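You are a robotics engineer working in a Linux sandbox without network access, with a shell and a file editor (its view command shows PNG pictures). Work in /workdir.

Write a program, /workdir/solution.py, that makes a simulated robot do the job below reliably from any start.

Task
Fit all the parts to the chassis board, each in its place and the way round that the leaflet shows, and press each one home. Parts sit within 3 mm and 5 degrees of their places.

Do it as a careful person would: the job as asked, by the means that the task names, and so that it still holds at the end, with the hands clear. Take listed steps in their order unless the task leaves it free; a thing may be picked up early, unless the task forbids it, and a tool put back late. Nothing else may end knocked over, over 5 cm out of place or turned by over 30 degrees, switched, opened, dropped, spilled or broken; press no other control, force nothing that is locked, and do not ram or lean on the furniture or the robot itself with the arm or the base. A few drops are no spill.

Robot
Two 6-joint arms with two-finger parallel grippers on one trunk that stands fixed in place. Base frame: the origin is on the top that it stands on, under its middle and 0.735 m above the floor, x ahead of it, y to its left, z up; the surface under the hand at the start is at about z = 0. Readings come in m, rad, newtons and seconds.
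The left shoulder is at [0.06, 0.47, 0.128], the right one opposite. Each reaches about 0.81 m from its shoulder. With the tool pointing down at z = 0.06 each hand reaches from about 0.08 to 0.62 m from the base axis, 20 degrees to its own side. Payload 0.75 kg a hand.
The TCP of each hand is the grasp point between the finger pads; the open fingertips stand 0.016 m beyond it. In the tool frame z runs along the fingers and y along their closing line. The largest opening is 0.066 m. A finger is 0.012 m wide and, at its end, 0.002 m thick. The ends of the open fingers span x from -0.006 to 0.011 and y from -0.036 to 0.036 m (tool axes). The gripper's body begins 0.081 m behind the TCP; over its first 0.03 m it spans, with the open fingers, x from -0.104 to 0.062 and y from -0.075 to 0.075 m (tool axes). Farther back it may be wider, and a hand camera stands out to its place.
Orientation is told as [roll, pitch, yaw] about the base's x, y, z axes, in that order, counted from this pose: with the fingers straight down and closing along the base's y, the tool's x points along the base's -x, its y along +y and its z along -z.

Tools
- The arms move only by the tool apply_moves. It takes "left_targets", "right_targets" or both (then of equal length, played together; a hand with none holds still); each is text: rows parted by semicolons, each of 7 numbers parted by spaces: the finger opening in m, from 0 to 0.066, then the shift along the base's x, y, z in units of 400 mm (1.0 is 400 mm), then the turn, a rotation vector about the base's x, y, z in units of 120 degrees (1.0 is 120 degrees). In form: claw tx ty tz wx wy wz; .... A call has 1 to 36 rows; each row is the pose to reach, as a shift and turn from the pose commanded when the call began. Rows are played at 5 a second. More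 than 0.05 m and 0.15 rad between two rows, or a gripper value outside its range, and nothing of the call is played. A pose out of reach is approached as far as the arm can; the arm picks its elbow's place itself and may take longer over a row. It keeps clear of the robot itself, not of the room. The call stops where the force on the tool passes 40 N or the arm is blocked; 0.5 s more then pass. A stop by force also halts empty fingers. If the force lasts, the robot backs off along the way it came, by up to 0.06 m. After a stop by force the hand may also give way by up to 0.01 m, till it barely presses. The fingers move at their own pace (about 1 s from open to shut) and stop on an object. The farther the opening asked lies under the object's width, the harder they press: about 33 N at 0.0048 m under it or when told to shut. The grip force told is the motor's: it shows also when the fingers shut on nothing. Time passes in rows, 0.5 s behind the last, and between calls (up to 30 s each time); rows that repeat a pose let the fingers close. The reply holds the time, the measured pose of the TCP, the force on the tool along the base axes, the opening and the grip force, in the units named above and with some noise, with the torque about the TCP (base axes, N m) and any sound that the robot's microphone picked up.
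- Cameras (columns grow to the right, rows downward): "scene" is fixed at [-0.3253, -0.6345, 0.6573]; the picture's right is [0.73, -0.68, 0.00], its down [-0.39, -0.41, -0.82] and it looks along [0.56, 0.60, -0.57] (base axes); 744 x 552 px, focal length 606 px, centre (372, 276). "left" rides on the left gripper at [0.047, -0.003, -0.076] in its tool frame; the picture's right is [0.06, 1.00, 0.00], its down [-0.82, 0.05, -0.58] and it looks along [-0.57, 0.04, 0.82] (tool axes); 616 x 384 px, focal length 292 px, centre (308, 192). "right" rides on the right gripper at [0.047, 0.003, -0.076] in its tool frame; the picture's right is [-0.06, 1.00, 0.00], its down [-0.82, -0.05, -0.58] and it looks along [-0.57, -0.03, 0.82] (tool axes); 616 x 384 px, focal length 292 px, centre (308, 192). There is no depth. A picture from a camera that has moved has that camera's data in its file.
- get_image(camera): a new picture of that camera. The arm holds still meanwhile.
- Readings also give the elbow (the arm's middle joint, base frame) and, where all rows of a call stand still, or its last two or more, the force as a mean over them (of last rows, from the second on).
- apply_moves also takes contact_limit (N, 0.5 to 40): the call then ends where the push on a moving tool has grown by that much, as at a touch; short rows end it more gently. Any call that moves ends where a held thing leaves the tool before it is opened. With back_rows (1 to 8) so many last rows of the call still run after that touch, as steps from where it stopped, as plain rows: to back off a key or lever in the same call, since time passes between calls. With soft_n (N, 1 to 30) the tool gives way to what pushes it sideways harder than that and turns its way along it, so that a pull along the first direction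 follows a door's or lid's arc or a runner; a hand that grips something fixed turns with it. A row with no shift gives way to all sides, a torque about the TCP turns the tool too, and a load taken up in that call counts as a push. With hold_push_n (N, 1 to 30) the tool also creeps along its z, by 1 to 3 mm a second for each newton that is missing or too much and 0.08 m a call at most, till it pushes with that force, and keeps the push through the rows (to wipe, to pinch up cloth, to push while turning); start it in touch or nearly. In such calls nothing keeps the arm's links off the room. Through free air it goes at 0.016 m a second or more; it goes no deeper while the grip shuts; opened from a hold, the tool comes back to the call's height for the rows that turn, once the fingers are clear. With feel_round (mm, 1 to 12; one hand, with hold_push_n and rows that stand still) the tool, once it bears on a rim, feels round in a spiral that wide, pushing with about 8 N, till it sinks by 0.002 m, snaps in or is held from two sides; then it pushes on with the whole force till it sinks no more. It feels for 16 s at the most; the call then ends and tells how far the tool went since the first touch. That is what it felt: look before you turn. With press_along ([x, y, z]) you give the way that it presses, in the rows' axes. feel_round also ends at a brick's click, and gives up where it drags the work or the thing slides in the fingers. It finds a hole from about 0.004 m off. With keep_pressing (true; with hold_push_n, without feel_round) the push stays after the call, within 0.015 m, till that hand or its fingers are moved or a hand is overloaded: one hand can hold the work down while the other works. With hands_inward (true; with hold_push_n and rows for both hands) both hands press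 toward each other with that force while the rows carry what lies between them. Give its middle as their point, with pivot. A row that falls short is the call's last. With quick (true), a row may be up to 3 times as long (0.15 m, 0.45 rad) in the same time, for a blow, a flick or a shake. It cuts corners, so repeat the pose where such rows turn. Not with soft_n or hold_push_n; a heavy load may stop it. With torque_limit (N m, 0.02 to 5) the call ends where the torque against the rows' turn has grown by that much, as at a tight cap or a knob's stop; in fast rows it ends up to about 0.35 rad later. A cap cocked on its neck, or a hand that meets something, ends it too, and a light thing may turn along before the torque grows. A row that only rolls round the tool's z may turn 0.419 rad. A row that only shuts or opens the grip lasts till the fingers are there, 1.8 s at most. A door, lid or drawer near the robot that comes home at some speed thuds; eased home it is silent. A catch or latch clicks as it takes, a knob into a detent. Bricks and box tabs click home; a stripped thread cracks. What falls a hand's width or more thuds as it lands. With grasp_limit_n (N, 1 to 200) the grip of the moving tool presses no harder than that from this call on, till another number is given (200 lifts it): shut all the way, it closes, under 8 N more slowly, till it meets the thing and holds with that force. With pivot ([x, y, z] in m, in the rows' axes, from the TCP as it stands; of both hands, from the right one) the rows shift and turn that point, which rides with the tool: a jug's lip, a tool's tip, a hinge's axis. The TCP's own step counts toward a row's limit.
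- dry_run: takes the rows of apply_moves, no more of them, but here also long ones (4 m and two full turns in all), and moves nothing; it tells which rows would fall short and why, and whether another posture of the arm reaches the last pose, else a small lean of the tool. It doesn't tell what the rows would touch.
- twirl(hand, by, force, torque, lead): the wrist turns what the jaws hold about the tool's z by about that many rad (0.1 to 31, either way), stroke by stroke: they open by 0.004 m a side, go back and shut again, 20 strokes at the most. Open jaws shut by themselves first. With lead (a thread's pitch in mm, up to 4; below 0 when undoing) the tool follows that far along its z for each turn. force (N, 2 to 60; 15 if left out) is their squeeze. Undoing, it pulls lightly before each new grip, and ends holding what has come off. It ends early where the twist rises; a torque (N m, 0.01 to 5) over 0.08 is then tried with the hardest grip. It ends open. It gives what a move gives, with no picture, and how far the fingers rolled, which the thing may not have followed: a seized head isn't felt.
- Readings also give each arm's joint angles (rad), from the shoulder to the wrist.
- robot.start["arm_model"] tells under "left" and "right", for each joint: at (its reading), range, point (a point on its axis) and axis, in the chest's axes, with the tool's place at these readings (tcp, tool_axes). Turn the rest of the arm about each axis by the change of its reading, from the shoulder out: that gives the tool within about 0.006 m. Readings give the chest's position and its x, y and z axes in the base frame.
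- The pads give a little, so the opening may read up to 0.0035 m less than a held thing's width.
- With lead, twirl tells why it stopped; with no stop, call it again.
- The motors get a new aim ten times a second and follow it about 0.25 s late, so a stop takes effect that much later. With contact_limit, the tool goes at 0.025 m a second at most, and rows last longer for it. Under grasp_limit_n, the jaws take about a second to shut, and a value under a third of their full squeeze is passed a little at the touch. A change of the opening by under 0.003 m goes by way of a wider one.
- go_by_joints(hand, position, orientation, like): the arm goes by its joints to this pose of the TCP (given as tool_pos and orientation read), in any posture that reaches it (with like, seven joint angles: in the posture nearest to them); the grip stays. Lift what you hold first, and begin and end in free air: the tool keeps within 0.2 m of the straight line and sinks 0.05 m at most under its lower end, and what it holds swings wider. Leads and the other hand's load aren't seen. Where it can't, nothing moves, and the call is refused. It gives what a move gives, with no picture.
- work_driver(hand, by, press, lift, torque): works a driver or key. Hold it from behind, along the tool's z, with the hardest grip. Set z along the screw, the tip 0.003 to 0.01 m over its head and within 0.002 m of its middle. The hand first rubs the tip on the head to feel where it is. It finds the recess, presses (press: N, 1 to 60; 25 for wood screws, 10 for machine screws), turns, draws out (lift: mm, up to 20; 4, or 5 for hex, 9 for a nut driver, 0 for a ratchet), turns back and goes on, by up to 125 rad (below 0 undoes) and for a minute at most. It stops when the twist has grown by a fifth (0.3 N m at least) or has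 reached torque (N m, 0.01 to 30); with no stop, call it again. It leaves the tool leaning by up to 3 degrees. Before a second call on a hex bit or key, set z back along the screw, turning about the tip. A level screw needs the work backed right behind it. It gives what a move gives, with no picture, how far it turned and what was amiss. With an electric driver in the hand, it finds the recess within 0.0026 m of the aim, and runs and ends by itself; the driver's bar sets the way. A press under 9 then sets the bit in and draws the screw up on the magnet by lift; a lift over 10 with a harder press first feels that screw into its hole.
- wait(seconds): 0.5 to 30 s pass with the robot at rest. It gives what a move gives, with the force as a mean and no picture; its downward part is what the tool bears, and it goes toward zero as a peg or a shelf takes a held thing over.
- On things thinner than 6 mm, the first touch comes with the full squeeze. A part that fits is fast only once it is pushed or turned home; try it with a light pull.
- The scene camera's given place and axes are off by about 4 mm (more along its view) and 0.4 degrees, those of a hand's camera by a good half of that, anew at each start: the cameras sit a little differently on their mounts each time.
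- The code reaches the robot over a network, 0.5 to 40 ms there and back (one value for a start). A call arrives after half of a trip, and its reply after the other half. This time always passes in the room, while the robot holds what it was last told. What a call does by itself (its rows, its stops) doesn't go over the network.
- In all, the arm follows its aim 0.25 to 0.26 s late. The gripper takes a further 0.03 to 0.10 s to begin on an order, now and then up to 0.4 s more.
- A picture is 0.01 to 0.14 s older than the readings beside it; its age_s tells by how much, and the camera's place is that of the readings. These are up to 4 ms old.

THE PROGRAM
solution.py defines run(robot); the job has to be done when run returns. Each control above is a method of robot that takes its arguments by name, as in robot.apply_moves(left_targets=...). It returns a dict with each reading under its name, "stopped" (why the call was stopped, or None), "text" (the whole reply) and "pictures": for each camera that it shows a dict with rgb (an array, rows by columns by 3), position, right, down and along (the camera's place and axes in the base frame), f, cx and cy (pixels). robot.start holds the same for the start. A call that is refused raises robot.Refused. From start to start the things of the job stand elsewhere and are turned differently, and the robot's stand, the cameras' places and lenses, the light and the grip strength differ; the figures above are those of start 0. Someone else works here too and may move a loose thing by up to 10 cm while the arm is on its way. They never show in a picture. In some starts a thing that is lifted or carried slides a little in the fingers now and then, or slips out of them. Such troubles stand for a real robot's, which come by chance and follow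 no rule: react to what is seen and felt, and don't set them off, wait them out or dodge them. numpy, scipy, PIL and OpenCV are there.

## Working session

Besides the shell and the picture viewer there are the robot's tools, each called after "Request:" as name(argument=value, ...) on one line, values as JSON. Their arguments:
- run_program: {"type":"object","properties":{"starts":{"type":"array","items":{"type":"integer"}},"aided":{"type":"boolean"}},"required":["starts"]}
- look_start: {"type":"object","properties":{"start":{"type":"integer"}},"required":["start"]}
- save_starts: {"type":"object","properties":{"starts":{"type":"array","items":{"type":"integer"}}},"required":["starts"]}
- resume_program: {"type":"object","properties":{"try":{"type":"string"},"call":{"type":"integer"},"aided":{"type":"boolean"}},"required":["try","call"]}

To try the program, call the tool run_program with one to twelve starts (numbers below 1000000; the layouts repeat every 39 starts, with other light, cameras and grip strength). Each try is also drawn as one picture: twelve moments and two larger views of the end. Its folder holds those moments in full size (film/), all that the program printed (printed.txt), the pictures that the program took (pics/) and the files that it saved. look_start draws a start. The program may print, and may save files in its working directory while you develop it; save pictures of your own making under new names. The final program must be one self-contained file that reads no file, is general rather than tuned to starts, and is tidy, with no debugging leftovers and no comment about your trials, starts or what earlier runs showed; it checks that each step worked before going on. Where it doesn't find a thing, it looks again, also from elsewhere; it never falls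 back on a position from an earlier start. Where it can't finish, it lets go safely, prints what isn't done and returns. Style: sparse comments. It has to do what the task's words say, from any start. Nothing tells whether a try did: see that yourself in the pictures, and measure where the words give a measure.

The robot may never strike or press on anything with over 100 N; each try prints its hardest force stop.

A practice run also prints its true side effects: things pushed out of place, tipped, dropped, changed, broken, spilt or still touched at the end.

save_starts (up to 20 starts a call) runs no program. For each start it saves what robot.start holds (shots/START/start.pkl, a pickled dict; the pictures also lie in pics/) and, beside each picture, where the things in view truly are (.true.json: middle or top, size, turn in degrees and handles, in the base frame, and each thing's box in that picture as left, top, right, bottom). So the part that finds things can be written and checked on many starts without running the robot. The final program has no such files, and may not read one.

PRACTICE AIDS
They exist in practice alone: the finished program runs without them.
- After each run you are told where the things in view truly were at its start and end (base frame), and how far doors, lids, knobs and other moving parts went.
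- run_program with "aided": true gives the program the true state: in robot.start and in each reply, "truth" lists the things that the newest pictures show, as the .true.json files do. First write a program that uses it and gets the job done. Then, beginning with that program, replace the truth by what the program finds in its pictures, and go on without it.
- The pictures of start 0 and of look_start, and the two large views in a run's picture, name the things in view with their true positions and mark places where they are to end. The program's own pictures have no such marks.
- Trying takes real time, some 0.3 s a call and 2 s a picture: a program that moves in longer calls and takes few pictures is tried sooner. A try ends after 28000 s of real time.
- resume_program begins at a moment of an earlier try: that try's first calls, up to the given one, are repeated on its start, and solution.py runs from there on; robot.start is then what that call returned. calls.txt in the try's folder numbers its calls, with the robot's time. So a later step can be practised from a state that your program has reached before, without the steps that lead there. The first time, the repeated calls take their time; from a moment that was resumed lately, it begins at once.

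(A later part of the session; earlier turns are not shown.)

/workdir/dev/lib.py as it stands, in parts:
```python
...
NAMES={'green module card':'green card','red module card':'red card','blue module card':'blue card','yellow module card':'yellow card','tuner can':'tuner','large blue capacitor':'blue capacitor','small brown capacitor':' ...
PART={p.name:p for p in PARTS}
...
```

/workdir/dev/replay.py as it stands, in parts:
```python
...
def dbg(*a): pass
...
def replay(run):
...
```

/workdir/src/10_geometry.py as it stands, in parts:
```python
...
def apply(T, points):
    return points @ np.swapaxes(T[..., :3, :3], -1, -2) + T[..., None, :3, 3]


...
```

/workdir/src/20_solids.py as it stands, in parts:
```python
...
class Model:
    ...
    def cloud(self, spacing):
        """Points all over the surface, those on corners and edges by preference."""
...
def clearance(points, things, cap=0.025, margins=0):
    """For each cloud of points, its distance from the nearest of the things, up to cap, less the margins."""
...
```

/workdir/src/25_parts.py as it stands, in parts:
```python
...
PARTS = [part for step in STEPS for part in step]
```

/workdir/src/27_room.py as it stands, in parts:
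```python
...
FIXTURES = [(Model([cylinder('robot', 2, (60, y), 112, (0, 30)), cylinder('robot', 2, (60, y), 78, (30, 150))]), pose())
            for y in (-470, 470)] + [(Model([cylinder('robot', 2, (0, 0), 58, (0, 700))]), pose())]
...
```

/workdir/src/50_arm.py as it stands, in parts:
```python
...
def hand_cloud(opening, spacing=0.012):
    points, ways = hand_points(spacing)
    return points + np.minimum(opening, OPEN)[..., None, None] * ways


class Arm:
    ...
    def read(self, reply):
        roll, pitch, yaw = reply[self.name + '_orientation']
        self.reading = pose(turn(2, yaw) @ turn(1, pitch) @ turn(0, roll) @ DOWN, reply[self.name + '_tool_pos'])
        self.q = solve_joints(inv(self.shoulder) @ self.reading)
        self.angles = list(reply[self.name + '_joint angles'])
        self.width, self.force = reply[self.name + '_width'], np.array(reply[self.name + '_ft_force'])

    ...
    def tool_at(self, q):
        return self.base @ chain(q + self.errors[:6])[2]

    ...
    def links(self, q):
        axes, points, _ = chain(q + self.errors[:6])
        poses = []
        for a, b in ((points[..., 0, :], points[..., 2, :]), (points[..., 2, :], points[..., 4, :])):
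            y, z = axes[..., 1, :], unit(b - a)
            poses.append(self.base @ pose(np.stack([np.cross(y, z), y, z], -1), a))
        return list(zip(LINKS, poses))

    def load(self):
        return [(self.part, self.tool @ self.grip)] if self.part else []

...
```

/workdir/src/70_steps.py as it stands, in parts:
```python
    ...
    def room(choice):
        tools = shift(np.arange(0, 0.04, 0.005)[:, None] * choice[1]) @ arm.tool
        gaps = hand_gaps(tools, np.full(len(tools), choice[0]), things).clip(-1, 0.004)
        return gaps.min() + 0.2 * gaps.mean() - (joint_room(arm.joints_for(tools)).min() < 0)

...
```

```bash
cd /workdir && cat src/70_steps.py src/75_seating.py src/80_job.py; cat dev/x3.py dev/aid.py dev/wrap.py build.py
```

```text
# ---------------------------------------------------------------- handling a part

FIRM = 1e-6
PIN_TIP = -0.006 * UP


def grasp(bench, arm, part, T, grip, width, spare):
    """Brings the fingers round the part, after a last look at it, and shuts them."""
    tool, arm.opening = T @ inv(grip), min(OPEN, width + spare)
    bench.reach(arm, arm.joints_for(bench.stand_off(arm, tool, -tool[:3, 2])))
    bench.glide(arm, tool @ shift(-0.028 * UP))
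    view = bench.shoot(arm).view(bench.scenery(part), FIRM)
    seen = refine(part, T, [view], (6, 4, 3, 2, 1.5, 1), spread(0.0007, 0.01))
    found, most = evidence(part, seen, view)
    moved = norm(at(seen, part.centre) - at(T, part.centre))
    note('pic', tag='pre', part=part.name, T=seen, cam=view.camera)
    dbg('pre', (at(seen, part.centre) - at(T, part.centre)) / MM, np.degrees(angle_between(seen, T)), 'share', found / most, most)
    if found < 0.15 * most or moved > 0.005:
        bench.glide(arm, bench.stand_off(arm, tool, -tool[:3, 2]))
        raise Setback('it is no longer where it was')
    bench.settle(arm, seen @ inv(grip), 0.9 * MM)
    bench.set_opening(arm, 0)
    dbg('width', arm.width / MM, 'for', width / MM)
    if not max(EMPTY, width - 0.005) < arm.width < width + 0.004:
        draw_back(bench, arm, max(width, arm.width), [(part, seen)])
        raise Setback('the fingers did not get hold of it')
    arm.part, arm.grip = part, inv(arm.tool) @ seen


def draw_back(bench, arm, width, things):
    """Opens the fingers and takes the hand away, in the manner that keeps it farthest from everything."""
    things = things + bench.obstacles(arm)

    def room(choice):
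        tools = shift(np.arange(0, 0.04, 0.005)[:, None] * choice[1]) @ arm.tool
        gaps = hand_gaps(tools, np.full(len(tools), choice[0]), things).clip(-1, 0.004)
        return gaps.min() + 0.2 * gaps.mean() - (joint_room(arm.joints_for(tools)).min() < 0)

    opening, way = max(itertools.product(width + np.array([5, 7, 10, 14]) * MM, (-arm.tool[:3, 2], UP)), key=room)
    arm.part = None
    bench.set_opening(arm, opening)
    bench.glide(arm, bench.stand_off(arm, arm.tool, way))


def pick_up(bench, arm, part, grip, width, spare):
    bench.park(bench.other(arm))
    grasp(bench, arm, part, bench.loose[part], grip, width, spare)
    del bench.loose[part]
    bench.glide(arm, bench.stand_off(arm, arm.tool, UP), 0.005)


def inspect(bench, arm):
    """Turns the held part in front of the other hand's camera and measures how it sits in the fingers."""
    viewer, part = bench.other(arm), arm.part
    spot, axis, line = np.array([(0.25, -0.03, 0.16), unit((0, -0.75, -0.65)), unit((-0.3, -0.85, 0.44))]) * (1, arm.side, 1)
    tool = pose(facing(axis, 0.0), spot - at(arm.grip, part.centre)[2] * axis)
    q, (x, y, _) = arm.joints_for(tool), line @ tool[:3, :3]
    rolls = (q[5] + np.arctan2(y, x) + np.radians([40, 140, 220, 320]) + np.pi) % (2 * np.pi) - np.pi
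    postures = [np.r_[q[:5], roll] for roll in sorted(rolls.clip(-2.9, 2.9), reverse=bool(arm.q[5] > 0))]
    swept = [thing for T in tool @ pose(turn(2, np.arange(16) * np.pi / 8))
             for thing in hand(T, arm.width) + [(part, T @ arm.grip)]]
    bench.make_room(arm, postures)
    bench.reach(arm, postures[0])
    viewer.opening = OPEN
    stances = viewer.joints_to_look(spot + np.arange(0.125, 0.22, 0.005)[:, None] * line, -line, np.pi / 2)
    bench.reach(viewer, stances[np.argmax(viewer.room(stances, swept) > 0.018)])
    shots, tools = [], []
    for q in postures:
        if shots and bench.follow(arm, [arm.q, q]):
            raise Setback('the arm was stopped')
        shots.append(bench.shoot(viewer))
        tools.append(arm.tool)
    own = bench.shoot(arm).view(bench.scenery(), FIRM).seen_from(arm.tool)

    def views(slack):
        for shot in shots:
            shot.squint = viewer.squint
        return [shot.view(bench.scenery(), slack).seen_from(T) for shot, T in zip(shots, tools)] + [own]

    loose = views(2 * MM)
    hint = refine(part, arm.grip, loose, (6, 4, 3))
    grip, share, lead = recognise(part, loose, at(arm.grip, part.centre), 0.012, [hint])
    grip, _, shifts = fit_edges(part, grip, loose, (3, 2, 2), spread(0.01, 0.3))
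    right, down = shifts[:-1].mean(0) / FOCAL
    viewer.squint = viewer.squint @ pose(rotation((down, -right, 0)))
    grip = refine(part, grip, views(0.3 * MM), (1.5, 1, 1))
    note('inspect', part=part.name, T=grip, cams=[v.camera for v in views(1)])
    dbg('inspect', arm.name, (at(grip, part.centre) - at(arm.grip, part.centre)) / MM, np.degrees(log6(grip @ inv(arm.grip))[3:]), 'share', share, 'lead', lead, 'squint', log6(viewer.squint)[3:5] * FOCAL, 'rest', shifts[:-1].std(0))
    arm.grip = grip
    if share < 0.15:
        raise Setback('it cannot be made out in the fingers')
    return own


def meeting_pose(bench, giver, grip):
    """A pose of the held part at which the other hand can come and take it with this grip."""
    taker, n = bench.other(giver), 20000
    R = Rotation.random(n, bench.rng).as_matrix()
    centres = bench.rng.uniform((0.2, -0.12, 0.13), (0.38, 0.12, 0.28), (n, 3))
    poses = pose(R, centres - R @ giver.part.centre)
    costs, postures = 4 * centres[:, 2], {}
    for arm, held in ((giver, giver.grip), (taker, grip)):
        postures[arm] = q = arm.joints_for(poses @ inv(held))
        room = np.minimum(joint_room(q), joint_room(arm.joints_for(poses @ inv(held) @ shift(-0.06 * UP))))
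        costs += np.where(room > 0.04, 5 * np.maximum(0.25 - room, 0), np.inf)
        costs += 0.2 * q[:, 3] ** 2 + 0.01 * abs((q - arm.q) / JOINT_STEP).max(1)
    order, things = np.argsort(costs)[:min(200, np.isfinite(costs).sum())], bench.scenery() + BOUNDS
    for k in order:
        q, other = postures[giver][[k]], postures[taker][[k]]
        if min(giver.room(q, things + taker.links(other[0])), taker.room(other, things + giver.links(q[0]))) > 0.024:
            dbg('meeting', centres[k], q, other)
            return poses[k]
    raise Setback('the hands cannot meet')


def hand_over(bench, giver, grip, width):
    taker = bench.other(giver)
    q = giver.joints_for(meeting_pose(bench, giver, grip) @ inv(giver.grip))
    bench.make_room(giver, [q])
    bench.reach(giver, q)
    T = giver.tool @ giver.grip
    spares = np.array([14, 11, 8]) * MM
    gaps = hand_gaps(np.array([T @ inv(grip)] * 3), width + spares, hand(giver.tool, giver.width + 0.002))
    grasp(bench, taker, giver.part, T, grip, width, spares[gaps.clip(-1, 0.003).argmax()])
    draw_back(bench, giver, giver.width + MM, [])


def put_down(bench, arm):
    """Lays the held part on a free, level place."""
    part, n = arm.part, 3000
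    bench.park(bench.other(arm))
    R = facing(unit(bench.rng.normal(-UP, 0.5, (n, 3))), bench.rng.uniform(0, 2 * np.pi, n)) @ arm.grip[:3, :3]
    spots = bench.rng.uniform((0.2, 0.18, 0), (0.5, 0.56, 0), (n, 3)) * (1, arm.side, 1)
    ring = spots[:, None] + (part.radius + 0.015) * np.r_[turn(2, np.arange(8) * np.pi / 4)[..., 0], [0 * UP]]
    ground = bench.ground(ring)
    rise = -((part.corners - part.centre) @ R[:, 2].T).min(0)
    tools = pose(R, spots + (ground.max(1) + rise + MM)[:, None] * UP - R @ part.centre) @ inv(arm.grip)
    costs = reach_cost(arm, tools) + tools[:, 2, 2] + 150 * rise + 1000 * np.ptp(ground, axis=1) + 5 * norm(spots - (0.33, 0.3 * arm.side, 0))
    for other, T in bench.loose.items():
        costs += 300 * np.maximum(part.radius + other.radius + 0.025 - norm((spots - at(T, other.centre))[:, :2]), 0)
    order = np.argsort(costs)[:300]
    costs = costs[order] + tightness(hand_gaps(tools[order], np.full(300, arm.width + 0.008), bench.obstacles(arm), 0.01))
    tool = tools[order[costs.argmin()]]
    bench.reach(arm, arm.joints_for(bench.stand_off(arm, tool, UP)))
    bench.glide(arm, tool, 0.004, 0)
    bench.loose[part] = arm.tool @ arm.grip
    draw_back(bench, arm, arm.width + MM, [])


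# ---------------------------------------------------------------- setting a part in

class Seating:
    """A hand with a part over its seat. Places are those of the part, in the seat's frame."""

    def __init__(self, bench, arm, seat):
        self.bench, self.arm, self.seat, self.since = bench, arm, seat, len(bench.sounds)

    def tool_for(self, x, y, z):
        return self.seat @ shift((x, y, z)) @ inv(self.arm.grip)

    @property
    def place(self):
        return at(inv(self.seat) @ self.arm.tool @ self.arm.grip, PIN_TIP) - PIN_TIP

    @property
    def snapped(self):
        heard = ' '.join(self.bench.sounds[self.since:])
        return heard.rfind('snap') > heard.rfind('pop')

    def find_holes(self):
        """Sets the part down lightly, again and again, until it sinks in."""
        for attempt in range(25):
            aim = self.bench.rng.normal(0, 0.03 * MM * attempt, 2)
            self.bench.glide(self.arm, self.tool_for(*aim, 0.009), 0.005)
            self.bench.glide(self.arm, self.tool_for(*aim, 0.001), 0.003, 0)
            dbg('peck', self.place / MM, self.arm.force[2])
            if self.place[2] < 0.003 or self.snapped:
                return True
        return False

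    def press(self):
        arm = self.arm
        for force in (6, 10, 14, 18, 22):
            if self.snapped:
                break
            goal = shift(-max(self.place[2], 0.002) * UP) @ arm.tool
            self.bench.trace(arm, [goal], arm.strain(-force * UP, arm.grip[:3, 3]))
            dbg('press', force, self.place / MM, arm.force[2])
        self.bench.relax(arm)
        return self.snapped


def hover(bench, arm, seat, before):
    """Brings the part over its seat; returns the seat as the hand's camera sees it from there."""
    part = arm.part
    bench.park(bench.other(arm))
    bench.reach(arm, arm.joints_for(bench.stand_off(arm, seat @ inv(arm.grip), UP)))
    bench.glide(arm, shift(0.018 * UP) @ seat @ inv(arm.grip))
    shot = bench.shoot(arm)
    now = shot.view(bench.scenery(), FIRM).seen_from(arm.tool)
    old, new = (refine(part, arm.grip, [view], (4, 3, 2, 1.5, 1), spread(0.001, 0.03)) for view in (before, now))
    slid = norm(apply(new, part.corners) - apply(old, part.corners)).max()
    view = shot.view(bench.scenery() + arm.load(), FIRM)
    board = refine(PRINT, bench.chassis, [view], (4, 3, 2, 1.5, 1), spread(0.0007, 0.003))
    share, length = edge_support(PRINT, board, [view])
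    note('pic', tag='hover', part=part.name, T=new, cam=now.camera)
    dbg('hover slid', slid / MM, edge_support(part, old, [before])[0], edge_support(part, new, [now])[0], 'seat', log6(inv(seat) @ board @ inv(bench.chassis) @ seat) / MM, share, length)
    return board @ inv(bench.chassis) @ seat


def insert(bench, arm, seat, before):
    part = arm.part
    seating = Seating(bench, arm, hover(bench, arm, seat, before))
    if not (seating.find_holes() and seating.press()):
        bench.glide(arm, bench.stand_off(arm, arm.tool, UP), 0.004)
        raise Setback('it would not go home')
    bench.fitted.append(part)
    draw_back(bench, arm, arm.width + MM, [])


# ---------------------------------------------------------------- the job

def carry_on(bench, arm, plan):
    """Does the next thing for a part that is in the hand."""
    own_view = inspect(bench, arm)
    held = Grips([arm.grip], [arm.width + MM], [plan.grips.cost_like(arm.grip)])
    costs = plan.seating(arm, held)[:, 0]
    _, _, k = plan.onward(arm, held, np.zeros(1), min(40, costs.min() - 1))
    dbg('held cost', held.costs, 'seat', costs, 'pad', at(inv(arm.grip), PAD) / MM, 'up', arm.grip[:3, 2], 'pass', k)
    if k is not None:
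        hand_over(bench, arm, plan.grips.poses[k], plan.grips.widths[k])
    elif costs.min() < np.inf:
        insert(bench, arm, plan.seats[costs.argmin()], own_view)
    else:
        put_down(bench, arm)


def fit(bench, part):
    for _ in range(9):
        try:
            holder = next((arm for arm in bench.arms if arm.part is part), None)
            if not holder:
                locate(bench, part)
            things = bench.scenery(part) + bench.keep_out + BOUNDS
            plan = Plan(bench.arms, part, bench.chassis, things)
            if holder:
                carry_on(bench, holder, plan)
            else:
                cost, arm, k, spare = plan.pick(bench.loose[part], things, lambda *_: 0)
                if arm is None:
                    raise Setback('no hand can get at it')
                dbg('pick', arm.name, cost, 'pad', at(inv(plan.grips.poses[k]), PAD) / MM, 'spare', spare / MM)
                pick_up(bench, arm, part, plan.grips.poses[k], plan.grips.widths[k], spare)
            if part in bench.fitted:
                return
        except Setback as setback:
            print(f'{part.name}: {setback}')
            dbg('SETBACK', setback)
    for arm in bench.arms:
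        if arm.part:
            put_down(bench, arm)

def true_centre(b,part):
    tr=truth()
    if part.name not in tr: raise Setback('no truth')
    return np.array(tr[part.name]['centre'])+b.off
def locate(b,part):
    c=true_centre(b,part); b.loose.pop(part,None)
    b.keep_out=[(Model([cylinder('unknown',2,(0,0),p.radius*750,p.radius*550)]),shift(true_centre(b,p))) for p in PARTS if p.name in truth() and p not in b.loose and p not in b.fitted]
    shots=close_ups(b,c,part.radius,[],3)
    if norm(true_centre(b,part)-c)>.008: dbg('truth moved'); return locate(b,part)
    b.keep_out=[k for k in b.keep_out if norm(k[1][:3,3]-c)>1e-6]
    V=[s.view(b.scenery(part)) for s in shots]; T,share,lead=recognise(part,V,c,.014); b.loose[part]=T
    note('pic',tag='loc',part=part.name,T=T,cam=V[-1].camera); dbg('LOCATED',part.name,at(T,part.centre)/MM,'up',T[:3,2],'share',share,'lead',lead)
def run(robot):
    b=Bench(robot)
    shots=find_bearings(b); note('cal',e=[a.errors for a in b.arms],ch=b.chassis,mat=b.mat,leaflet=b.leaflet)
    tr=truth(); b.off=np.r_[at(b.chassis,CHASSIS.centre)[:2]-tr['chassis board']['centre'][:2],0]
    rng=np.random.default_rng(int(abs(robot.start['left_tool_pos'][0])*1e4)+SEED)
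    todo=[p for p in PARTS if p.name in tr]; todo=[todo[i] for i in sorted(rng.permutation(len(todo))[:COUNT])]
    for part in todo:
        dbg('=====',part.name); fit(b,part); print(part.name,part in b.fitted)
    for arm in b.arms: b.park(arm)
SEED,COUNT=0,3

TRUE_NAMES={'green module card':'green card','red module card':'red card','blue module card':'blue card','yellow module card':'yellow card','tuner can':'tuner','large blue capacitor':'blue capacitor','small brown capacitor':'brown capacitor','blue relay':'relay','white thermistor':'thermistor'}
PART={p.name:p for p in PARTS}
def truth():
    out={}
    for e in LOG:
        if e[0]!='note':
            t=e[2].get('truth') or []
            for th in (t['things'] if isinstance(t,dict) else t): out[TRUE_NAMES.get(th['name'],th['name'])]=th
    return out


import pickle, time, traceback, sys
np.set_printoptions(precision=2, suppress=True, linewidth=200)
LOG = []
def note(kind, **kw): LOG.append(('note', kind, kw))
def ncall(): return sum(e[0] != 'note' for e in LOG) - 1
DBG = open('dbg.txt', 'w')
def dbg(*a): print('[%d]' % ncall(), *[round(float(x), 2) if isinstance(x, float) else x for x in a], file=DBG, flush=True)
class Rec:
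    def __init__(s, r): s.r = r; s.start = r.start; s.Refused = r.Refused; LOG.append(('start', {}, s.pack(r.start))); s.spent = 0
    def pack(s, rep):
        rep = dict(rep); rep['pictures'] = {k: {**p, 'rgb': cv2.imencode('.webp', np.asarray(p['rgb']), [cv2.IMWRITE_WEBP_QUALITY, 101])[1] if 0 else cv2.imencode('.png', np.asarray(p['rgb']))[1]} for k, p in rep.get('pictures', {}).items()}; return rep
    def __getattr__(s, n):
        def f(**kw):
            t = time.time(); rep = getattr(s.r, n)(**kw); s.spent += time.time() - t; LOG.append((n, kw, s.pack(rep))); s.last = rep
            odd = {k: v for k, v in rep.items() if not k.startswith(('left_', 'right_', 'chest', 'left joints', 'right joints', 'stops so', 'stopped in')) and k not in ('text', 'truth', 'pictures', 't') and v}
            if odd: dbg('   reply', odd)
            return rep
        return f
_run = run
def run(robot):
    t = time.time(); r = Rec(robot)
    try: _run(r)
    except Exception: traceback.print_exc(file=sys.stdout)
    finally:
        pickle.dump(LOG, open('log.pkl', 'wb'))
        print('real %.0f in calls %.0f, calls %d pics %d sim %.0f' % (time.time() - t, r.spent, ncall(), sum(e[0] == 'get_image' for e in LOG), max(e[2].get('t', 0) for e in LOG)))
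import glob,sys
s=''.join(open(f).read() for f in sorted(glob.glob('/workdir/src/*.py')))
if sys.argv[1:]==['final']: s=''.join(l for l in s.splitlines(True) if not l.lstrip().startswith(('dbg(','note(')))
else: s+=''.join(open(f).read() for f in sys.argv[1:])+open('/workdir/dev/wrap.py').read()
compile(s,'solution.py','exec'); open('/workdir/solution.py','w').write(s); print(len(s.splitlines()),'lines')
```

```bash
cd /workdir && cat dev/ed.py dev/cmp.py dev/replay.py dev/t12.py dev/t11.py dev/fake.py; cat dev/lib.py; ls dev runs tmp
```

```text
class F:
    def __init__(s,n):
        import glob; s.p=glob.glob(f'/workdir/src/{n}*.py')[0]; s.s=open(s.p).read()
    def sub(s,a,b):
        assert s.s.count(a)==1,(s.s.count(a),a); s.s=s.s.replace(a,b); open(s.p,'w').write(s.s)
    def cut(s,a,b,new):
        i=s.s.index(a); j=s.s.index(b,i+1) if b else len(s.s); s.s=s.s[:i]+new+s.s[j:]; open(s.p,'w').write(s.s)
import sys,re
# cmp.py RUN [from to] [regex]
out=''; a=sys.argv[2:]; lo,hi=(int(a.pop(0)),int(a.pop(0))) if a and a[0].isdigit() else (0,1e9)
for l in open(f'/workdir/runs/{sys.argv[1]}/dbg.txt'):
    m=re.match(r'\[(\d+)\]',l)
    if not m or not lo<=int(m[1])<=hi or '] settled' in l or (a and not re.search(a[0],l)): continue
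    m=re.match(r'\[(\d+)\] (peck|press|rub) ?(.*?) ?\[(.*?)\] (\S+)',l)
    if m:
        v=[float(x) for x in m[4].split()]; out+=' %s(%.1f,%.1f|%.1f|%.0f)'%(m[3],*v[:3],float(m[5]))
    else: out+='\n'+re.sub(r' +',' ',re.sub(r'(\.\d\d)\d+',r'\1',l.strip())).replace('[ ','[').replace(' ]',']')[:220]
print(out)
exec(open('/workdir/dev/lib.py').read())
def dbg(*a): pass
def note(*a,**k): pass
class Fake:
    def __init__(s,start): s.start=start
def things(rep):
    t=rep.get('truth') or []; t=t['things'] if isinstance(t,dict) else t
    return {NAMES.get(x['name'],x['name']):x for x in t}
def replay(run):
    L=pickle.load(open(f'/workdir/runs/{run}/log.pkl','rb')); b=Bench(Fake(L[0][2])); shots={}; n=-1; notes=[]; qs={}
    for e in L:
        if e[0]=='note' and e[1]=='cal':
            for a,x in zip(b.arms,e[2]['e']): a.errors=x
    for e in L:
        if e[0]=='note': notes.append((n,e[1],e[2])); continue
        n+=1
        if e[0]=='get_image':
            if e[1]['camera']=='scene': continue
            arm=b.arms[e[1]['camera']=='right']; p=e[2]['pictures'][arm.name]; arm.q=arm.joints_of_picture(p)
            shots[n]=Shot(cv2.imdecode(p['rgb'],1),arm,arm.q,arm.width,b.other(arm).body()); shots[n].truth=things(e[2])
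        elif 'left_tool_pos' in e[2]:
            for a in b.arms: a.read(e[2])
            qs[n]=[a.q for a in b.arms]
    for n,k,d in notes:
        if k=='cal':
            for a,x in zip(b.arms,d['e']): a.errors=x
            b.chassis=d['ch']; b.mat=d.get('mat'); b.leaflet=d.get('leaflet'); b.ncal=n
    return b,shots,notes,qs
exec(open('/workdir/dev/lib.py').read())
from multiprocessing import Pool
def job(f):
    part,T0,V,d=load_ins(f); t=time.time(); T,share,lead=recognise(part,V,at(T0,part.centre),.012); _,_,sh=fit_edges(part,T,V,(3,2,1.5,1),spread(.01,.3))
    gaps=[part.distance(apply(inv(T)@F,m.cloud(.001))).min()/MM for m,F in fingers(pose(),d['width'])]
    return '%s %s %-9s t%.0f sh %.2f lead %.2f up %s y %s gaps %s sq %s'%(f[-12:-4],d['arm'][0],part.name[:9],time.time()-t,share,lead,T[:3,2].round(2),T[1,:3].round(2),np.round(gaps,1),sh[:4].mean(0).round(1))
if __name__=='__main__':
    print([(p.name[:6],len(lookalikes(p))) for p in PARTS])
    fs=sorted(glob.glob('/workdir/tmp/ins/*')); keep=[]; last=None
    for f in fs:
        d=pickle.load(open(f,'rb'))
        if last is None or last['part']!=d['part'] or angle_between(last['T'],d['T'])>.2 or f.endswith('0_0439.pkl'): keep.append(f)
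        last=d
    for l in Pool(2).imap(job,keep): print(' '.join(l.split()),flush=True)
exec(open('/workdir/dev/replay.py').read())
import re
for f in glob.glob('/workdir/runs/01*/printed.txt'):
    ns=[int(m[1]) for m in re.finditer(r'\[(\d+)\].*robot.s body',open(f).read())]
    run=f.split('/')[-2]; b,shots,notes,qs=replay(run)
    for i,a in enumerate(b.arms):
        a.errors=a.errors*0; a.width=a.opening=.066
        for n,q in qs.items():
            q=q[i]; P=apply(a.tool_at(q),hand_cloud(.066)); (u,U),(fo,Fo)=a.links(q)
            c=[clearance(P[None],FIXTURES,.1)[0],clearance(P[None],[(u,U)],.1)[0],clearance(apply(Fo,fo.cloud(.02))[None],FIXTURES,.1)[0]]
            if min(c)<.04 and n%1==0 and (n in ns or abs(q-qs.get(n-1,qs.get(n-2,qs[0]))[i]).max()>.03): print(run,n,a.name,'REFUSED' if n in ns else '',np.array(c),q)
# kinematic dry run of the state machine with vision stubbed: fake.py START [names]
exec(open('/workdir/dev/replay.py').read())
ALL=pickle.load(open('/workdir/tmp/poses.pkl','rb')); ROOM=pickle.load(open('/workdir/tmp/room.pkl','rb')); CH=pickle.load(open('/workdir/tmp/chassis.pkl','rb'))
VERB=os.environ.get('V')
def dbg(*a):
    if VERB or a[0] in('no route',): print('   ',*a)
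class Robot:
    Refused=KeyError
    def __init__(s,n):
        s.start=pickle.load(open(f'/workdir/shots/{n}/start.pkl','rb')); s.b=Bench(s); s.t=0; s.pics=0
        s.cmd={a.name:a.reading for a in s.b.arms}; s.w={a.name:.066 for a in s.b.arms}; s.q={a.name:a.q for a in s.b.arms}; s.hold=0
    def step(s,a):
        c=solve_joints(inv(a.shoulder)@s.cmd[a.name]); c=c+SOFTNESS*gravity_torque(c); s.q[a.name]=np.clip(s.q[a.name],c-FRICTION,c+FRICTION)
    def reply(s):
        r={'stopped':None,'t':s.t}
        for a in s.b.arms:
            T=a.shoulder@chain(s.q[a.name])[2]; n=a.name
            r.update({n+'_tool_pos':T[:3,3],n+'_orientation':Rotation.from_matrix(T[:3,:3]@DOWN).as_euler('xyz'),n+'_joint angles':[0]*7,n+'_width':s.w[n],n+'_ft_force':[0,0,0]})
            if a.part and norm((T@a.grip-s.b.chassis@a.part.seat)[:2,3])<.01 and (T@a.grip-s.b.chassis@a.part.seat)[2,3]<-.002: r['heard']='snap'
        return r
    def apply_moves(s,**kw):
        for a in s.b.arms:
            if a.name+'_targets' in kw:
                C=s.cmd[a.name]; qs=[]
                for row in kw[a.name+'_targets'].split(';'):
                    v=np.array(row.split(),float); N=pose(rotation(v[4:]*np.radians(120))@C[:3,:3],C[:3,3]+v[1:4]*.4)
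                    assert norm((N-s.cmd[a.name])[:3,3])<=.05 and angle_between(N,s.cmd[a.name])<=.15
                    s.cmd[a.name]=N; s.step(a); s.t+=.2; qs.append(s.q[a.name])
                    if v[0]>0: s.w[a.name]=v[0]
                    elif not a.part: s.w[a.name]=s.hold
                if joint_room(np.array(qs)).min()<-.04: print('    joint limit',np.array(qs)[joint_room(np.array(qs)).argmin()])
        s.t+=.5; return s.reply()
    def wait(s,seconds): return s.reply()
    def go_by_joints(s,hand,position,orientation,like):
        s.cmd[hand]=pose(Rotation.from_euler('xyz',orientation).as_matrix()@DOWN,position); return s.reply()
    def get_image(s,camera):
        a=s.b.arms[camera=='right']; C=a.shoulder@chain(s.q[camera])[2]@a.mount_reading; s.pics+=1
        return {'pictures':{camera:dict(rgb=np.zeros((384,616,3),np.uint8),right=C[:3,0],down=C[:3,1],along=C[:3,2],position=C[:3,3])}}
def draw(*a): pass
def refine(m,T,*a): return T
def fit_edges(m,T,v,*a): return T,None,np.zeros((len(v),2))
def evidence(*a): return np.array([5.,8.])
def edge_support(*a): return .9,3000
def recognise(part,v,c,d,hints): return hints[0],.7,2
def locate(b,part): assert len(close_ups(b,at(b.loose[part],part.centre),part.radius,[],3))==3
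_grasp=grasp
def grasp(b,arm,part,T,grip,width,spare): b.robot.hold=width-.0008; b.robot.n+=1; _grasp(b,arm,part,T,grip,width,spare)
if __name__=='__main__':
    s=int(sys.argv[1]); r=Robot(s); b=r.b; b.chassis=CH[s]; b.mat=ROOM[s]; b.leaflet=b.mat@shift([0,.163,0]); b.keep_out=[]
    b.loose={p:ALL[s][p.name] for p in PARTS if p.name in ALL[s]}; out=[]
    for p in list(b.loose):
        if sys.argv[2:] and not any(a in p.name for a in sys.argv[2:]): continue
        t,t0,r.n=time.time(),r.t,0; fit(b,p); out.append('%s%s g%d %.0fs/%.0f'%(p.name[:9],'' if p in b.fitted else ' FAIL',r.n,r.t-t0,time.time()-t))
    print(s,'; '.join(out),'| sim',round(r.t),'pics',r.pics)
import os
os.environ['OPENBLAS_NUM_THREADS']='1'
import glob, pickle, sys, time
for _f in sorted(glob.glob('/workdir/src/*.py')): exec(compile(open(_f).read(),_f,'exec'))
sys.path.insert(0,'/workdir'); from mont import mont
np.set_printoptions(precision=3,suppress=True,linewidth=190); cv2.setNumThreads(1)
NAMES={'green module card':'green card','red module card':'red card','blue module card':'blue card','yellow module card':'yellow card','tuner can':'tuner','large blue capacitor':'blue capacitor','small brown capacitor':'brown capacitor','blue relay':'relay','white thermistor':'thermistor'}
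PART={p.name:p for p in PARTS}
STARTS=(0,35,21,15,20,29,5,8,14)
KK=np.array([[291.5,0,307.5],[0,291.5,191.5],[0,0,1]])
def crop(img,C,p,span,n=230,items=(),K=KK):
    z=np.array(p)-C[:3,3]; d=np.linalg.norm(z); z/=d; x=unit(np.cross(C[:3,1],z)); R=np.c_[x,np.cross(z,x),z]
    Kv=np.array([[n*d/span,0,n/2-.5],[0,n*d/span,n/2-.5],[0,0,1]])
    im=cv2.warpPerspective(img,K@C[:3,:3].T@R@np.linalg.inv(Kv),(n,n),flags=cv2.INTER_CUBIC|cv2.WARP_INVERSE_MAP)
    im=(255*(im/max(120,np.percentile(im,99.5))).clip(0,1)**.7).astype(np.uint8)
    return overlay(im,pose(R,C[:3,3]),items,Kv)
def overlay(im,C,items,K=KK,col=(0,255,0)):
    im=np.ascontiguousarray(im).astype(np.uint8)
    for m,T in items:
        M=inv(C)@T; P=apply(M,m.visible_edges(inv(M)[:3,3])[0])@K.T; P=P[P[:,2]>.01]
        for x,y in (P[:,:2]/P[:,2:]).round().astype(int):
            if 0<=x<im.shape[1] and 0<=y<im.shape[0]: im[y,x]=col
    return im
def shapefit(model,inst,reach=1.5,show=True,free=1.0):
    """inst: [(T,views)] -> suggested lo/hi of each solid"""
    n=len(model.solids); lo=np.array([s.corners.min(0) for s in model.solids]); hi=np.array([s.corners.max(0) for s in model.solids])
    data=[]
    for T,views in inst:
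        R=[]
        for k,v in enumerate(views):
            p,pull,off,st,ln,nr,o=v.find_edges(model,T,reach); a=((p-lo[o])/(hi-lo)[o]).clip(0,1)
            J=np.zeros((len(p),n,6)); J[np.arange(len(p)),o]=np.c_[pull*(1-a),pull*a]
            N=np.zeros((len(p),6+2*len(views))); N[:,:3]=pull; N[:,3:6]=np.cross(p,pull); N[:,6+2*k:8+2*k]=nr
            R.append(np.c_[J.reshape(len(p),6*n),N,off,st*ln])
        R=np.concatenate(R); data.append([R[:,:6*n],R[:,6*n:-2],R[:,-2],R[:,-1],R[:,-2]])
    for sc in (1,.6,.4,.4):
        A=np.eye(6*n)/(free*MM)**2; b=np.zeros(6*n); back=[]
        for J,N,e,w0,r in data:
            w=w0/(1+(r/sc/reach)**2)/4; Hn=np.linalg.inv(N.T*w@N+np.diag([1]*6+[2.]*(N.shape[1]-6))); B=J.T*w@N
            A+=J.T*w@J-B@Hn@B.T; b+=J.T*w@e-B@Hn@(N.T*w@e); back.append(Hn@(N.T*w))
        d=np.linalg.solve(A,b)
        for D,Bk in zip(data,back): r=D[2]-D[0]@d; D[4]=r-D[1]@(Bk@r)
    d=d.reshape(n,6); sg=(1/np.sqrt(np.diag(A))).reshape(n,6)/MM
    wt=1/(sg**2+.03**2); g=np.array([np.median(np.repeat(d[:,[k,k+3]].ravel(),(wt[:,[k,k+3]].ravel()/10+1).astype(int))) for k in range(3)]); d=d-np.r_[g,g]
    if show:
        for i,s in enumerate(model.solids):
            print('  %-7s'%MATERIALS[s.material],'  '.join('%s[%s]'%('xyz'[k],','.join('%.1f%s'%((v[i,k]+d[i,k+j])/MM,'?' if sg[i,k+j]>.12 else '') for v,j in((lo,0),(hi,3)))) for k in range(3)))
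    return d
def load8(s):
    P,F=pickle.load(open(f'/workdir/tmp/008_start{s}.pkl','rb')); U=shift([0,0,.001])
    for f in F: f['W']=U@f['W']
    return U@P,F
CHIP={0:(.495,.2275),35:(.204,.361),21:(.276,.319),15:(.401,.446),29:(.231,.299),5:(.285,.503),14:(.18,.344),8:(.3675,.531),20:(.362,.445)}
def scene8(s):
    P,F=load8(s); M=pickle.load(open('/workdir/tmp/room.pkl','rb'))[s]; room=[(CHASSIS,P),(MAT,M)]
    mk=lambda f,extra=(): View(f['img'],f['W'],fingers(f['W']@inv(f['X']),f['w'])+room+list(extra))
    L=refine(LEAFLET,M@shift([0,.163,0]),[mk(f) for f in F if f['tag'] in('cal','survey')][::2],(8,6,4,3,2,1.5),(.01,.01,1e-6,1e-6,1e-6,.02)); room+=[(TABLE,pose()),(LEAFLET,L)]
    return F,mk,room
def load_ins(f,slack=.0007,own=.0002):
    d=pickle.load(open(f,'rb')); V=[]
    for x in d['views']:
        v=View.__new__(View); v.__dict__=x; v.rgb=np.float32(v.rgb); v.slack=slack; V.append(v)
    V[-1].slack=own
    return PART[d['part']],d['T'],V,d
dev:
aid.py
ba1.py
ba2.py
ba3.py
ba4.py
ba5.py
ba6.py
base0.py
cal.py
carve.py
cmp.py
crops.py
ed.py
explore_base.py
fake.py
fit8.py
holes.py
ins.py
iv.py
kin.py
lib.py
mos.py
ov.py
prep.py
pv.py
replay.py
room.py
servo.py
shape.py
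shape2.py
show.py
sv2.py
t1.py
t10.py
t11.py
t12.py
t2.py
t3.py
t4.py
t5.py
t6.py
t7.py
t8.py
t9.py
wrap.py
x1.py
x2.py
x3.py

runs:
002_start1
004_start0
005_start0
005_start2
005_start3
006_start0
006_start20
007_start0
007_start14
007_start15
007_start2
007_start20
007_start21
007_start29
007_start35
007_start5
007_start8
008_start0
008_start14
008_start15
008_start20
008_start21
008_start29
008_start35
008_start5
008_start8
009_start0
009_start5
009_start8
010_start1
010_start14
010_start16
010_start24
010_start38
010_start9
012_start0
012_start21
012_start35
012_start8

tmp:
007_start0.pkl
007_start14.pkl
007_start15.pkl
007_start20.pkl
007_start21.pkl
007_start29.pkl
007_start35.pkl
007_start5.pkl
007_start8.pkl
008_start0.pkl
008_start14.pkl
008_start15.pkl
008_start20.pkl
008_start21.pkl
008_start29.pkl
008_start35.pkl
008_start5.pkl
008_start8.pkl
a
ba1.pkl
ba2.pkl
ba5.pkl
board.png
chassis.pkl
crops.pkl
f1.txt
f2.txt
fit8.txt
ins
inst
leaf.pkl
m.png
m0.png
m1.png
m2.png
m3.png
m4.png
m5.png
m6.png
poses.pkl
room.pkl
```

```bash
cd /workdir && grep -h "body" runs/01*/dbg.txt | cut -c1-420 | head -12
```

```text
[189]    reply {'left hand out of reach, approached as far as the arm can': "row 4 (row 4: the arm would meet the robot's body; short by 0.006 m and 0.0 rad)"}
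[507]    reply {'right hand out of reach, approached as far as the arm can': "row 35 (row 35: the arm would meet the robot's body; short by 0.007 m and 0.122 rad)"}
[510]    reply {'right hand out of reach, approached as far as the arm can': "row 3 (row 3: the arm would meet the robot's body; short by 0.004 m and 0.07 rad)"}
[513]    reply {'right hand out of reach, approached as far as the arm can': "row 2 (row 2: the arm would meet the robot's body; short by 0.003 m and 0.052 rad)"}
```

```bash
cd /workdir && cat > dev/t11.py <<'E'
exec(open('/workdir/dev/replay.py').read())
import re
for run in sys.argv[1:]:
    f=f'/workdir/runs/{run}/dbg.txt'; f=f if os.path.exists(f) else f.replace('dbg','printed')
    ns=[int(m[1]) for m in re.finditer(r'\[(\d+)\].*robot.s body',open(f).read())]
    b,shots,notes,qs=replay(run)
    for i,a in enumerate(b.arms):
        a.errors=a.errors*0; a.width=a.opening=.066; last=0
        for n,q in qs.items():
            q=q[i]; H=hand_cloud(.066); P=apply(a.tool_at(q),H); (u,U),(fo,Fo)=a.links(q)
            c=[clearance(P[None],FIXTURES,.1)[0],clearance(P[None],[(u,U)],.1)[0],clearance(apply(Fo,fo.cloud(.02))[None],FIXTURES,.1)[0]]
            k=clearance(P[:,None],FIXTURES+[(u,U)],.1).argmin()
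            if (n in ns and min(c)<.099) or (min(c)<.035 and abs(q-last).max()>.1): print(run,n,a.name[0],'REFUSED' if n in ns else '',np.array(c),q.round(2),P[k],H[k])
            last=q
E
python3 dev/t11.py 012_start0 012_start8 012_start21 012_start35 $(grep -l "robot.s body" runs/010*/printed.txt | cut -d/ -f2)
```

```text
012_start0 20 l  [0.065 0.1   0.023] [-1.44  0.67 -0.7   0.57  1.6  -2.51] [ 0.117 -0.037  0.325] [-0.012  0.025 -0.2  ]
012_start0 179 l  [0.028 0.093 0.1  ] [-0.3  -0.15  0.87 -0.07  1.21  0.89] [0.181 0.401 0.054] [ 0.009 -0.038  0.009]
012_start0 184 l  [0.028 0.058 0.1  ] [-0.42 -0.2   0.87  0.05  1.22 -2.71] [0.157 0.462 0.178] [-0.112  0.024 -0.088]
012_start0 186 l  [0.02  0.084 0.097] [ 0.2  -0.16  0.89 -0.33  1.33 -0.31] [0.191 0.459 0.047] [-0.004  0.033  0.016]
012_start0 187 l  [0.005 0.072 0.081] [ 0.15 -0.13  0.98 -0.37  1.21 -0.3 ] [0.174 0.446 0.03 ] [0.003 0.037 0.011]
012_start0 189 l REFUSED [-0.002  0.068  0.075] [ 0.11 -0.1   1.02 -0.4   1.13 -0.29] [0.164 0.438 0.024] [0.01  0.04  0.005]
012_start0 192 l  [0.034 0.1   0.1  ] [-0.31 -0.12  0.83 -0.03  1.24  0.74] [0.187 0.398 0.056] [ 0.009 -0.038  0.009]
012_start0 194 l  [0.023 0.057 0.071] [-1.65 -0.03  1.04  0.66  1.38 -1.09] [0.097 0.341 0.042] [ 0.027 -0.059 -0.048]
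012_start0 201 l  [0.028 0.071 0.1  ] [ 0.03 -0.14  0.83 -0.24  1.36  2.56] [0.198 0.454 0.055] [ 0.007 -0.033  0.016]
012_start0 202 l  [0.01  0.059 0.093] [ 0.   -0.11  0.92 -0.27  1.23  2.58] [0.177 0.438 0.033] [-0.004 -0.033  0.016]
012_start0 204 l  [-0.     0.051  0.083] [-0.04 -0.06  0.98 -0.31  1.13  2.59] [0.165 0.433 0.019] [-0.005 -0.038  0.009]
012_start0 207 l  [0.016 0.058 0.095] [-0.05 -0.2   0.92 -0.28  1.3   2.52] [0.176 0.435 0.046] [ 0.007 -0.033  0.016]
012_start0 220 r  [0.013 0.1   0.047] [ 1.38  0.2   0.06 -0.46  0.63 -0.64] [0.064 0.03  0.298] [-0.112  0.024 -0.144]
012_start0 503 r  [0.027 0.077 0.1  ] [ 0.39 -0.17  0.87 -0.17  1.32 -0.98] [ 0.178 -0.438  0.057] [-0.004  0.033  0.016]
012_start0 505 r  [0.016 0.077 0.097] [ 0.97 -0.03  0.89 -0.4   1.45  0.56] [ 0.17  -0.406  0.039] [0.007 0.033 0.016]
012_start0 507 r REFUSED [0.037 0.081 0.1  ] [-0.36 -0.09  0.8   0.17  1.46 -1.69] [ 0.173 -0.491  0.09 ] [0.01  0.04  0.005]
012_start0 510 r REFUSED [0.036 0.08  0.1  ] [-0.42 -0.08  0.81  0.2   1.46 -1.71] [ 0.172 -0.492  0.088] [0.01  0.04  0.005]
012_start0 513 r REFUSED [0.036 0.079 0.1  ] [-0.44 -0.08  0.81  0.21  1.45 -1.72] [ 0.172 -0.491  0.087] [0.01  0.04  0.005]
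012_start0 516 r  [0.017 0.064 0.1  ] [-0.68  0.03  0.84  0.4   1.41 -2.73] [ 0.182 -0.506  0.047] [0.003 0.037 0.011]
012_start0 518 r  [0.022 0.086 0.1  ] [ 0.64 -0.14  0.86 -0.29  1.35 -0.49] [ 0.181 -0.418  0.052] [-0.004  0.033  0.016]
012_start0 521 r  [-0.004  0.071  0.082] [ 0.57 -0.07  0.99 -0.33  1.15 -0.47] [ 0.164 -0.445  0.026] [0.01  0.04  0.005]
012_start0 527 r  [0.01  0.066 0.09 ] [ 0.57 -0.18  0.95 -0.31  1.28 -0.52] [ 0.171 -0.441  0.04 ] [-0.004  0.033  0.016]
012_start8 17 l  [0.049 0.1   0.026] [-1.43  0.28 -0.08  0.66  1.41  2.79] [0.099 0.042 0.323] [-0.012  0.025 -0.2  ]
012_start8 672 l  [0.023 0.1   0.033] [-1.42  0.21  0.11  0.79  0.78  0.36] [ 0.074 -0.034  0.262] [-0.112 -0.024 -0.144]
012_start8 55 r  [0.034 0.1   0.021] [ 1.44  0.48 -0.17 -0.93  1.14 -0.76] [0.091 0.006 0.239] [-0.038  0.025 -0.2  ]
012_start21 24 l  [0.041 0.1   0.025] [-1.43  0.31 -0.23  0.47  0.92  2.82] [ 0.093 -0.032  0.263] [-0.022  0.077 -0.1  ]
012_start21 563 l  [0.034 0.1   0.069] [-1.33  0.15  0.06  0.59  0.97  1.45] [0.089 0.024 0.262] [-0.112  0.024 -0.144]
012_start21 757 l  [0.06  0.1   0.023] [-1.43  0.65 -0.46  0.96  1.13  0.7 ] [ 0.102 -0.058  0.241] [-0.038 -0.025 -0.2  ]
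012_start21 50 r  [0.032 0.1   0.048] [ 1.38  0.41 -0.22 -0.56  1.71 -1.08] [0.089 0.005 0.21 ] [-0.112  0.024 -0.144]
012_start35 18 l  [0.043 0.1   0.034] [-1.41  0.53 -0.44  0.62  1.3   2.39] [0.097 0.027 0.22 ] [-0.112  0.024 -0.144]
010_start1 10 l  [0.052 0.1   0.025] [-1.43  0.93 -0.96  0.98  1.9   1.86] [ 0.103 -0.037  0.165] [-0.112 -0.024 -0.144]
010_start1 12 l  [0.049 0.1   0.024] [-1.49  0.07  0.24  0.83  1.03  2.45] [0.077 0.075 0.332] [ 0.022  0.025 -0.2  ]
010_start1 106 l REFUSED [0.029 0.069 0.1  ] [ 0.03 -0.21  0.85 -0.08  1.48  0.52] [0.198 0.484 0.059] [-0.004  0.033  0.016]
010_start1 107 l  [-0.012 -0.002  0.049] [ 0.78 -0.71  1.24 -0.74  1.31  1.97] [0.114 0.438 0.138] [ 0.02  -0.077 -0.07 ]
010_start1 108 l  [-0.01   0.008  0.034] [ 0.63 -0.63  1.29 -0.82  1.14  1.96] [0.111 0.441 0.14 ] [ 0.02  -0.077 -0.1  ]
010_start1 113 l REFUSED [-0.013  0.013  0.033] [ 0.57 -0.62  1.3  -0.85  1.08  1.96] [0.115 0.437 0.135] [ 0.02  -0.077 -0.1  ]
010_start1 114 l REFUSED [-0.013  0.013  0.032] [ 0.57 -0.62  1.3  -0.85  1.08  1.96] [0.115 0.437 0.135] [ 0.02  -0.077 -0.1  ]
010_start1 115 l REFUSED [-0.013  0.013  0.032] [ 0.57 -0.62  1.3  -0.85  1.08  1.96] [0.115 0.437 0.135] [ 0.02  -0.077 -0.1  ]
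010_start1 116 l REFUSED [-0.013  0.013  0.032] [ 0.57 -0.62  1.3  -0.85  1.07  1.96] [0.115 0.437 0.135] [ 0.02  -0.077 -0.1  ]
010_start1 117 l REFUSED [-0.014  0.012  0.032] [ 0.57 -0.62  1.3  -0.85  1.08  1.96] [0.115 0.437 0.135] [ 0.02  -0.077 -0.1  ]
010_start1 118 l REFUSED [-0.014  0.012  0.032] [ 0.57 -0.62  1.3  -0.85  1.08  1.96] [0.115 0.437 0.135] [ 0.02  -0.077 -0.1  ]
010_start1 119 l REFUSED [-0.014  0.012  0.032] [ 0.57 -0.62  1.3  -0.85  1.07  1.96] [0.115 0.437 0.134] [ 0.02  -0.077 -0.1  ]
010_start1 120 l REFUSED [-0.014  0.012  0.032] [ 0.57 -0.62  1.3  -0.85  1.08  1.96] [0.115 0.437 0.134] [ 0.02  -0.077 -0.1  ]
010_start1 121 l REFUSED [-0.014  0.012  0.032] [ 0.57 -0.62  1.3  -0.85  1.08  1.96] [0.115 0.437 0.134] [ 0.02  -0.077 -0.1  ]
010_start1 122 l REFUSED [-0.014  0.012  0.032] [ 0.57 -0.62  1.3  -0.85  1.08  1.96] [0.115 0.437 0.134] [ 0.02  -0.077 -0.1  ]
010_start1 123 l REFUSED [-0.014  0.012  0.032] [ 0.57 -0.62  1.3  -0.85  1.08  1.96] [0.114 0.437 0.134] [ 0.02  -0.077 -0.1  ]
010_start1 124 l REFUSED [-0.014  0.012  0.032] [ 0.57 -0.62  1.3  -0.85  1.08  1.96] [0.114 0.437 0.134] [ 0.02  -0.077 -0.1  ]
010_start1 126 l  [0.006 0.014 0.066] [ 0.56 -0.77  1.21 -0.78  1.24  1.76] [0.126 0.418 0.153] [ 0.02  -0.077 -0.07 ]
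```

```bash
cd /workdir && ls runs/010_start14 runs/010_start14/film; python3 - <<'E'
exec(open('/workdir/dev/lib.py').read())
import json
ROOM=pickle.load(open('tmp/room.pkl','rb'))
for s in range(39):
    th={}
    for f in glob.glob(f'shots/{s}/**/*.true.json',recursive=True):
        t=json.load(open(f)); t=t['things'] if isinstance(t,dict) else t
        for x in t: th[NAMES.get(x['name'],x['name'])]=x
    if s==14: print(th['blue capacitor']); print([k for k in th if k not in PART])
    out=[]
    for p in PARTS:
        if p.name in th and 'card' not in p.name:
            x=th[p.name]; c=np.array(x.get('centre') or x.get('middle')); sz=np.array(x['size'])
            h=(p.high-p.low)[2]
            if abs(sz[2]-h)<.0025 and .015<c[2]-sz[2]/2<.022: out.append((p.name,c.round(3).tolist(),round(c[2]-sz[2]/2,4),x.get('turn')))
    if out: print(s,out)
E
```

```text
runs/010_start14:
calls.txt
film
film.png
log.pkl
pics
printed.txt
solution.py

runs/010_start14/film:
00_0s.png
01_30s.png
02_61s.png
03_91s.png
04_120s.png
05_162s.png
06_217s.png
07_269s.png
08_333s.png
09_412s.png
10_533s.png
11_646s.png
2 [('tuner', [0.408, 0.24, 0.04], np.float64(0.017), None)]
4 [('tuner', [0.458, 0.24, 0.04], np.float64(0.017), None)]
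5 [('flyback transformer', [0.379, 0.36, 0.047], np.float64(0.017), None)]
8 [('long chip', [0.298, -0.13, 0.025], np.float64(0.018), None)]
9 [('mains choke', [0.3, -0.17, 0.032], np.float64(0.018), None)]
10 [('long chip', [0.248, -0.18, 0.025], np.float64(0.018), None)]
{'name': 'large blue capacitor', 'centre': [0.412, -0.405, 0.04], 'size': [0.024, 0.025, 0.044], 'yaw': -49.0, 'tilt': 0, 'foot_top_z': [0.018, 0.062]}
['chassis board']
14 [('blue capacitor', [0.412, -0.405, 0.04], np.float64(0.018), None), ('relay', [0.25, -0.273, 0.031], np.float64(0.0175), None)]
15 [('tuner', [0.458, 0.24, 0.04], np.float64(0.017), None)]
16 [('delay line', [0.389, 0.415, 0.034], np.float64(0.017), None)]
17 [('brown capacitor', [0.38, 0.14, 0.034], np.float64(0.017), None), ('long chip', [0.298, -0.28, 0.025], np.float64(0.018), None)]
21 [('tuner', [0.408, 0.09, 0.04], np.float64(0.017), None)]
23 [('tuner', [0.458, 0.29, 0.04], np.float64(0.017), None)]
24 [('brown capacitor', [0.384, 0.276, 0.034], np.float64(0.017), None)]
26 [('mains choke', [0.462, -0.35, 0.032], np.float64(0.018), None)]
27 [('tuner', [0.457, 0.24, 0.04], np.float64(0.017), None)]
28 [('silver heat sink', [0.297, -0.3, 0.04], np.float64(0.017), None)]
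30 [('long chip', [0.298, -0.18, 0.025], np.float64(0.018), None)]
32 [('tuner', [0.458, 0.24, 0.04], np.float64(0.017), None)]
33 [('long chip', [0.248, -0.23, 0.025], np.float64(0.018), None)]
36 [('gold heat sink', [0.248, 0.29, 0.04], np.float64(0.017), None), ('blue capacitor', [0.33, -0.2, 0.039], np.float64(0.017), None)]
38 [('flyback transformer', [0.379, 0.31, 0.047], np.float64(0.017), None)]
```

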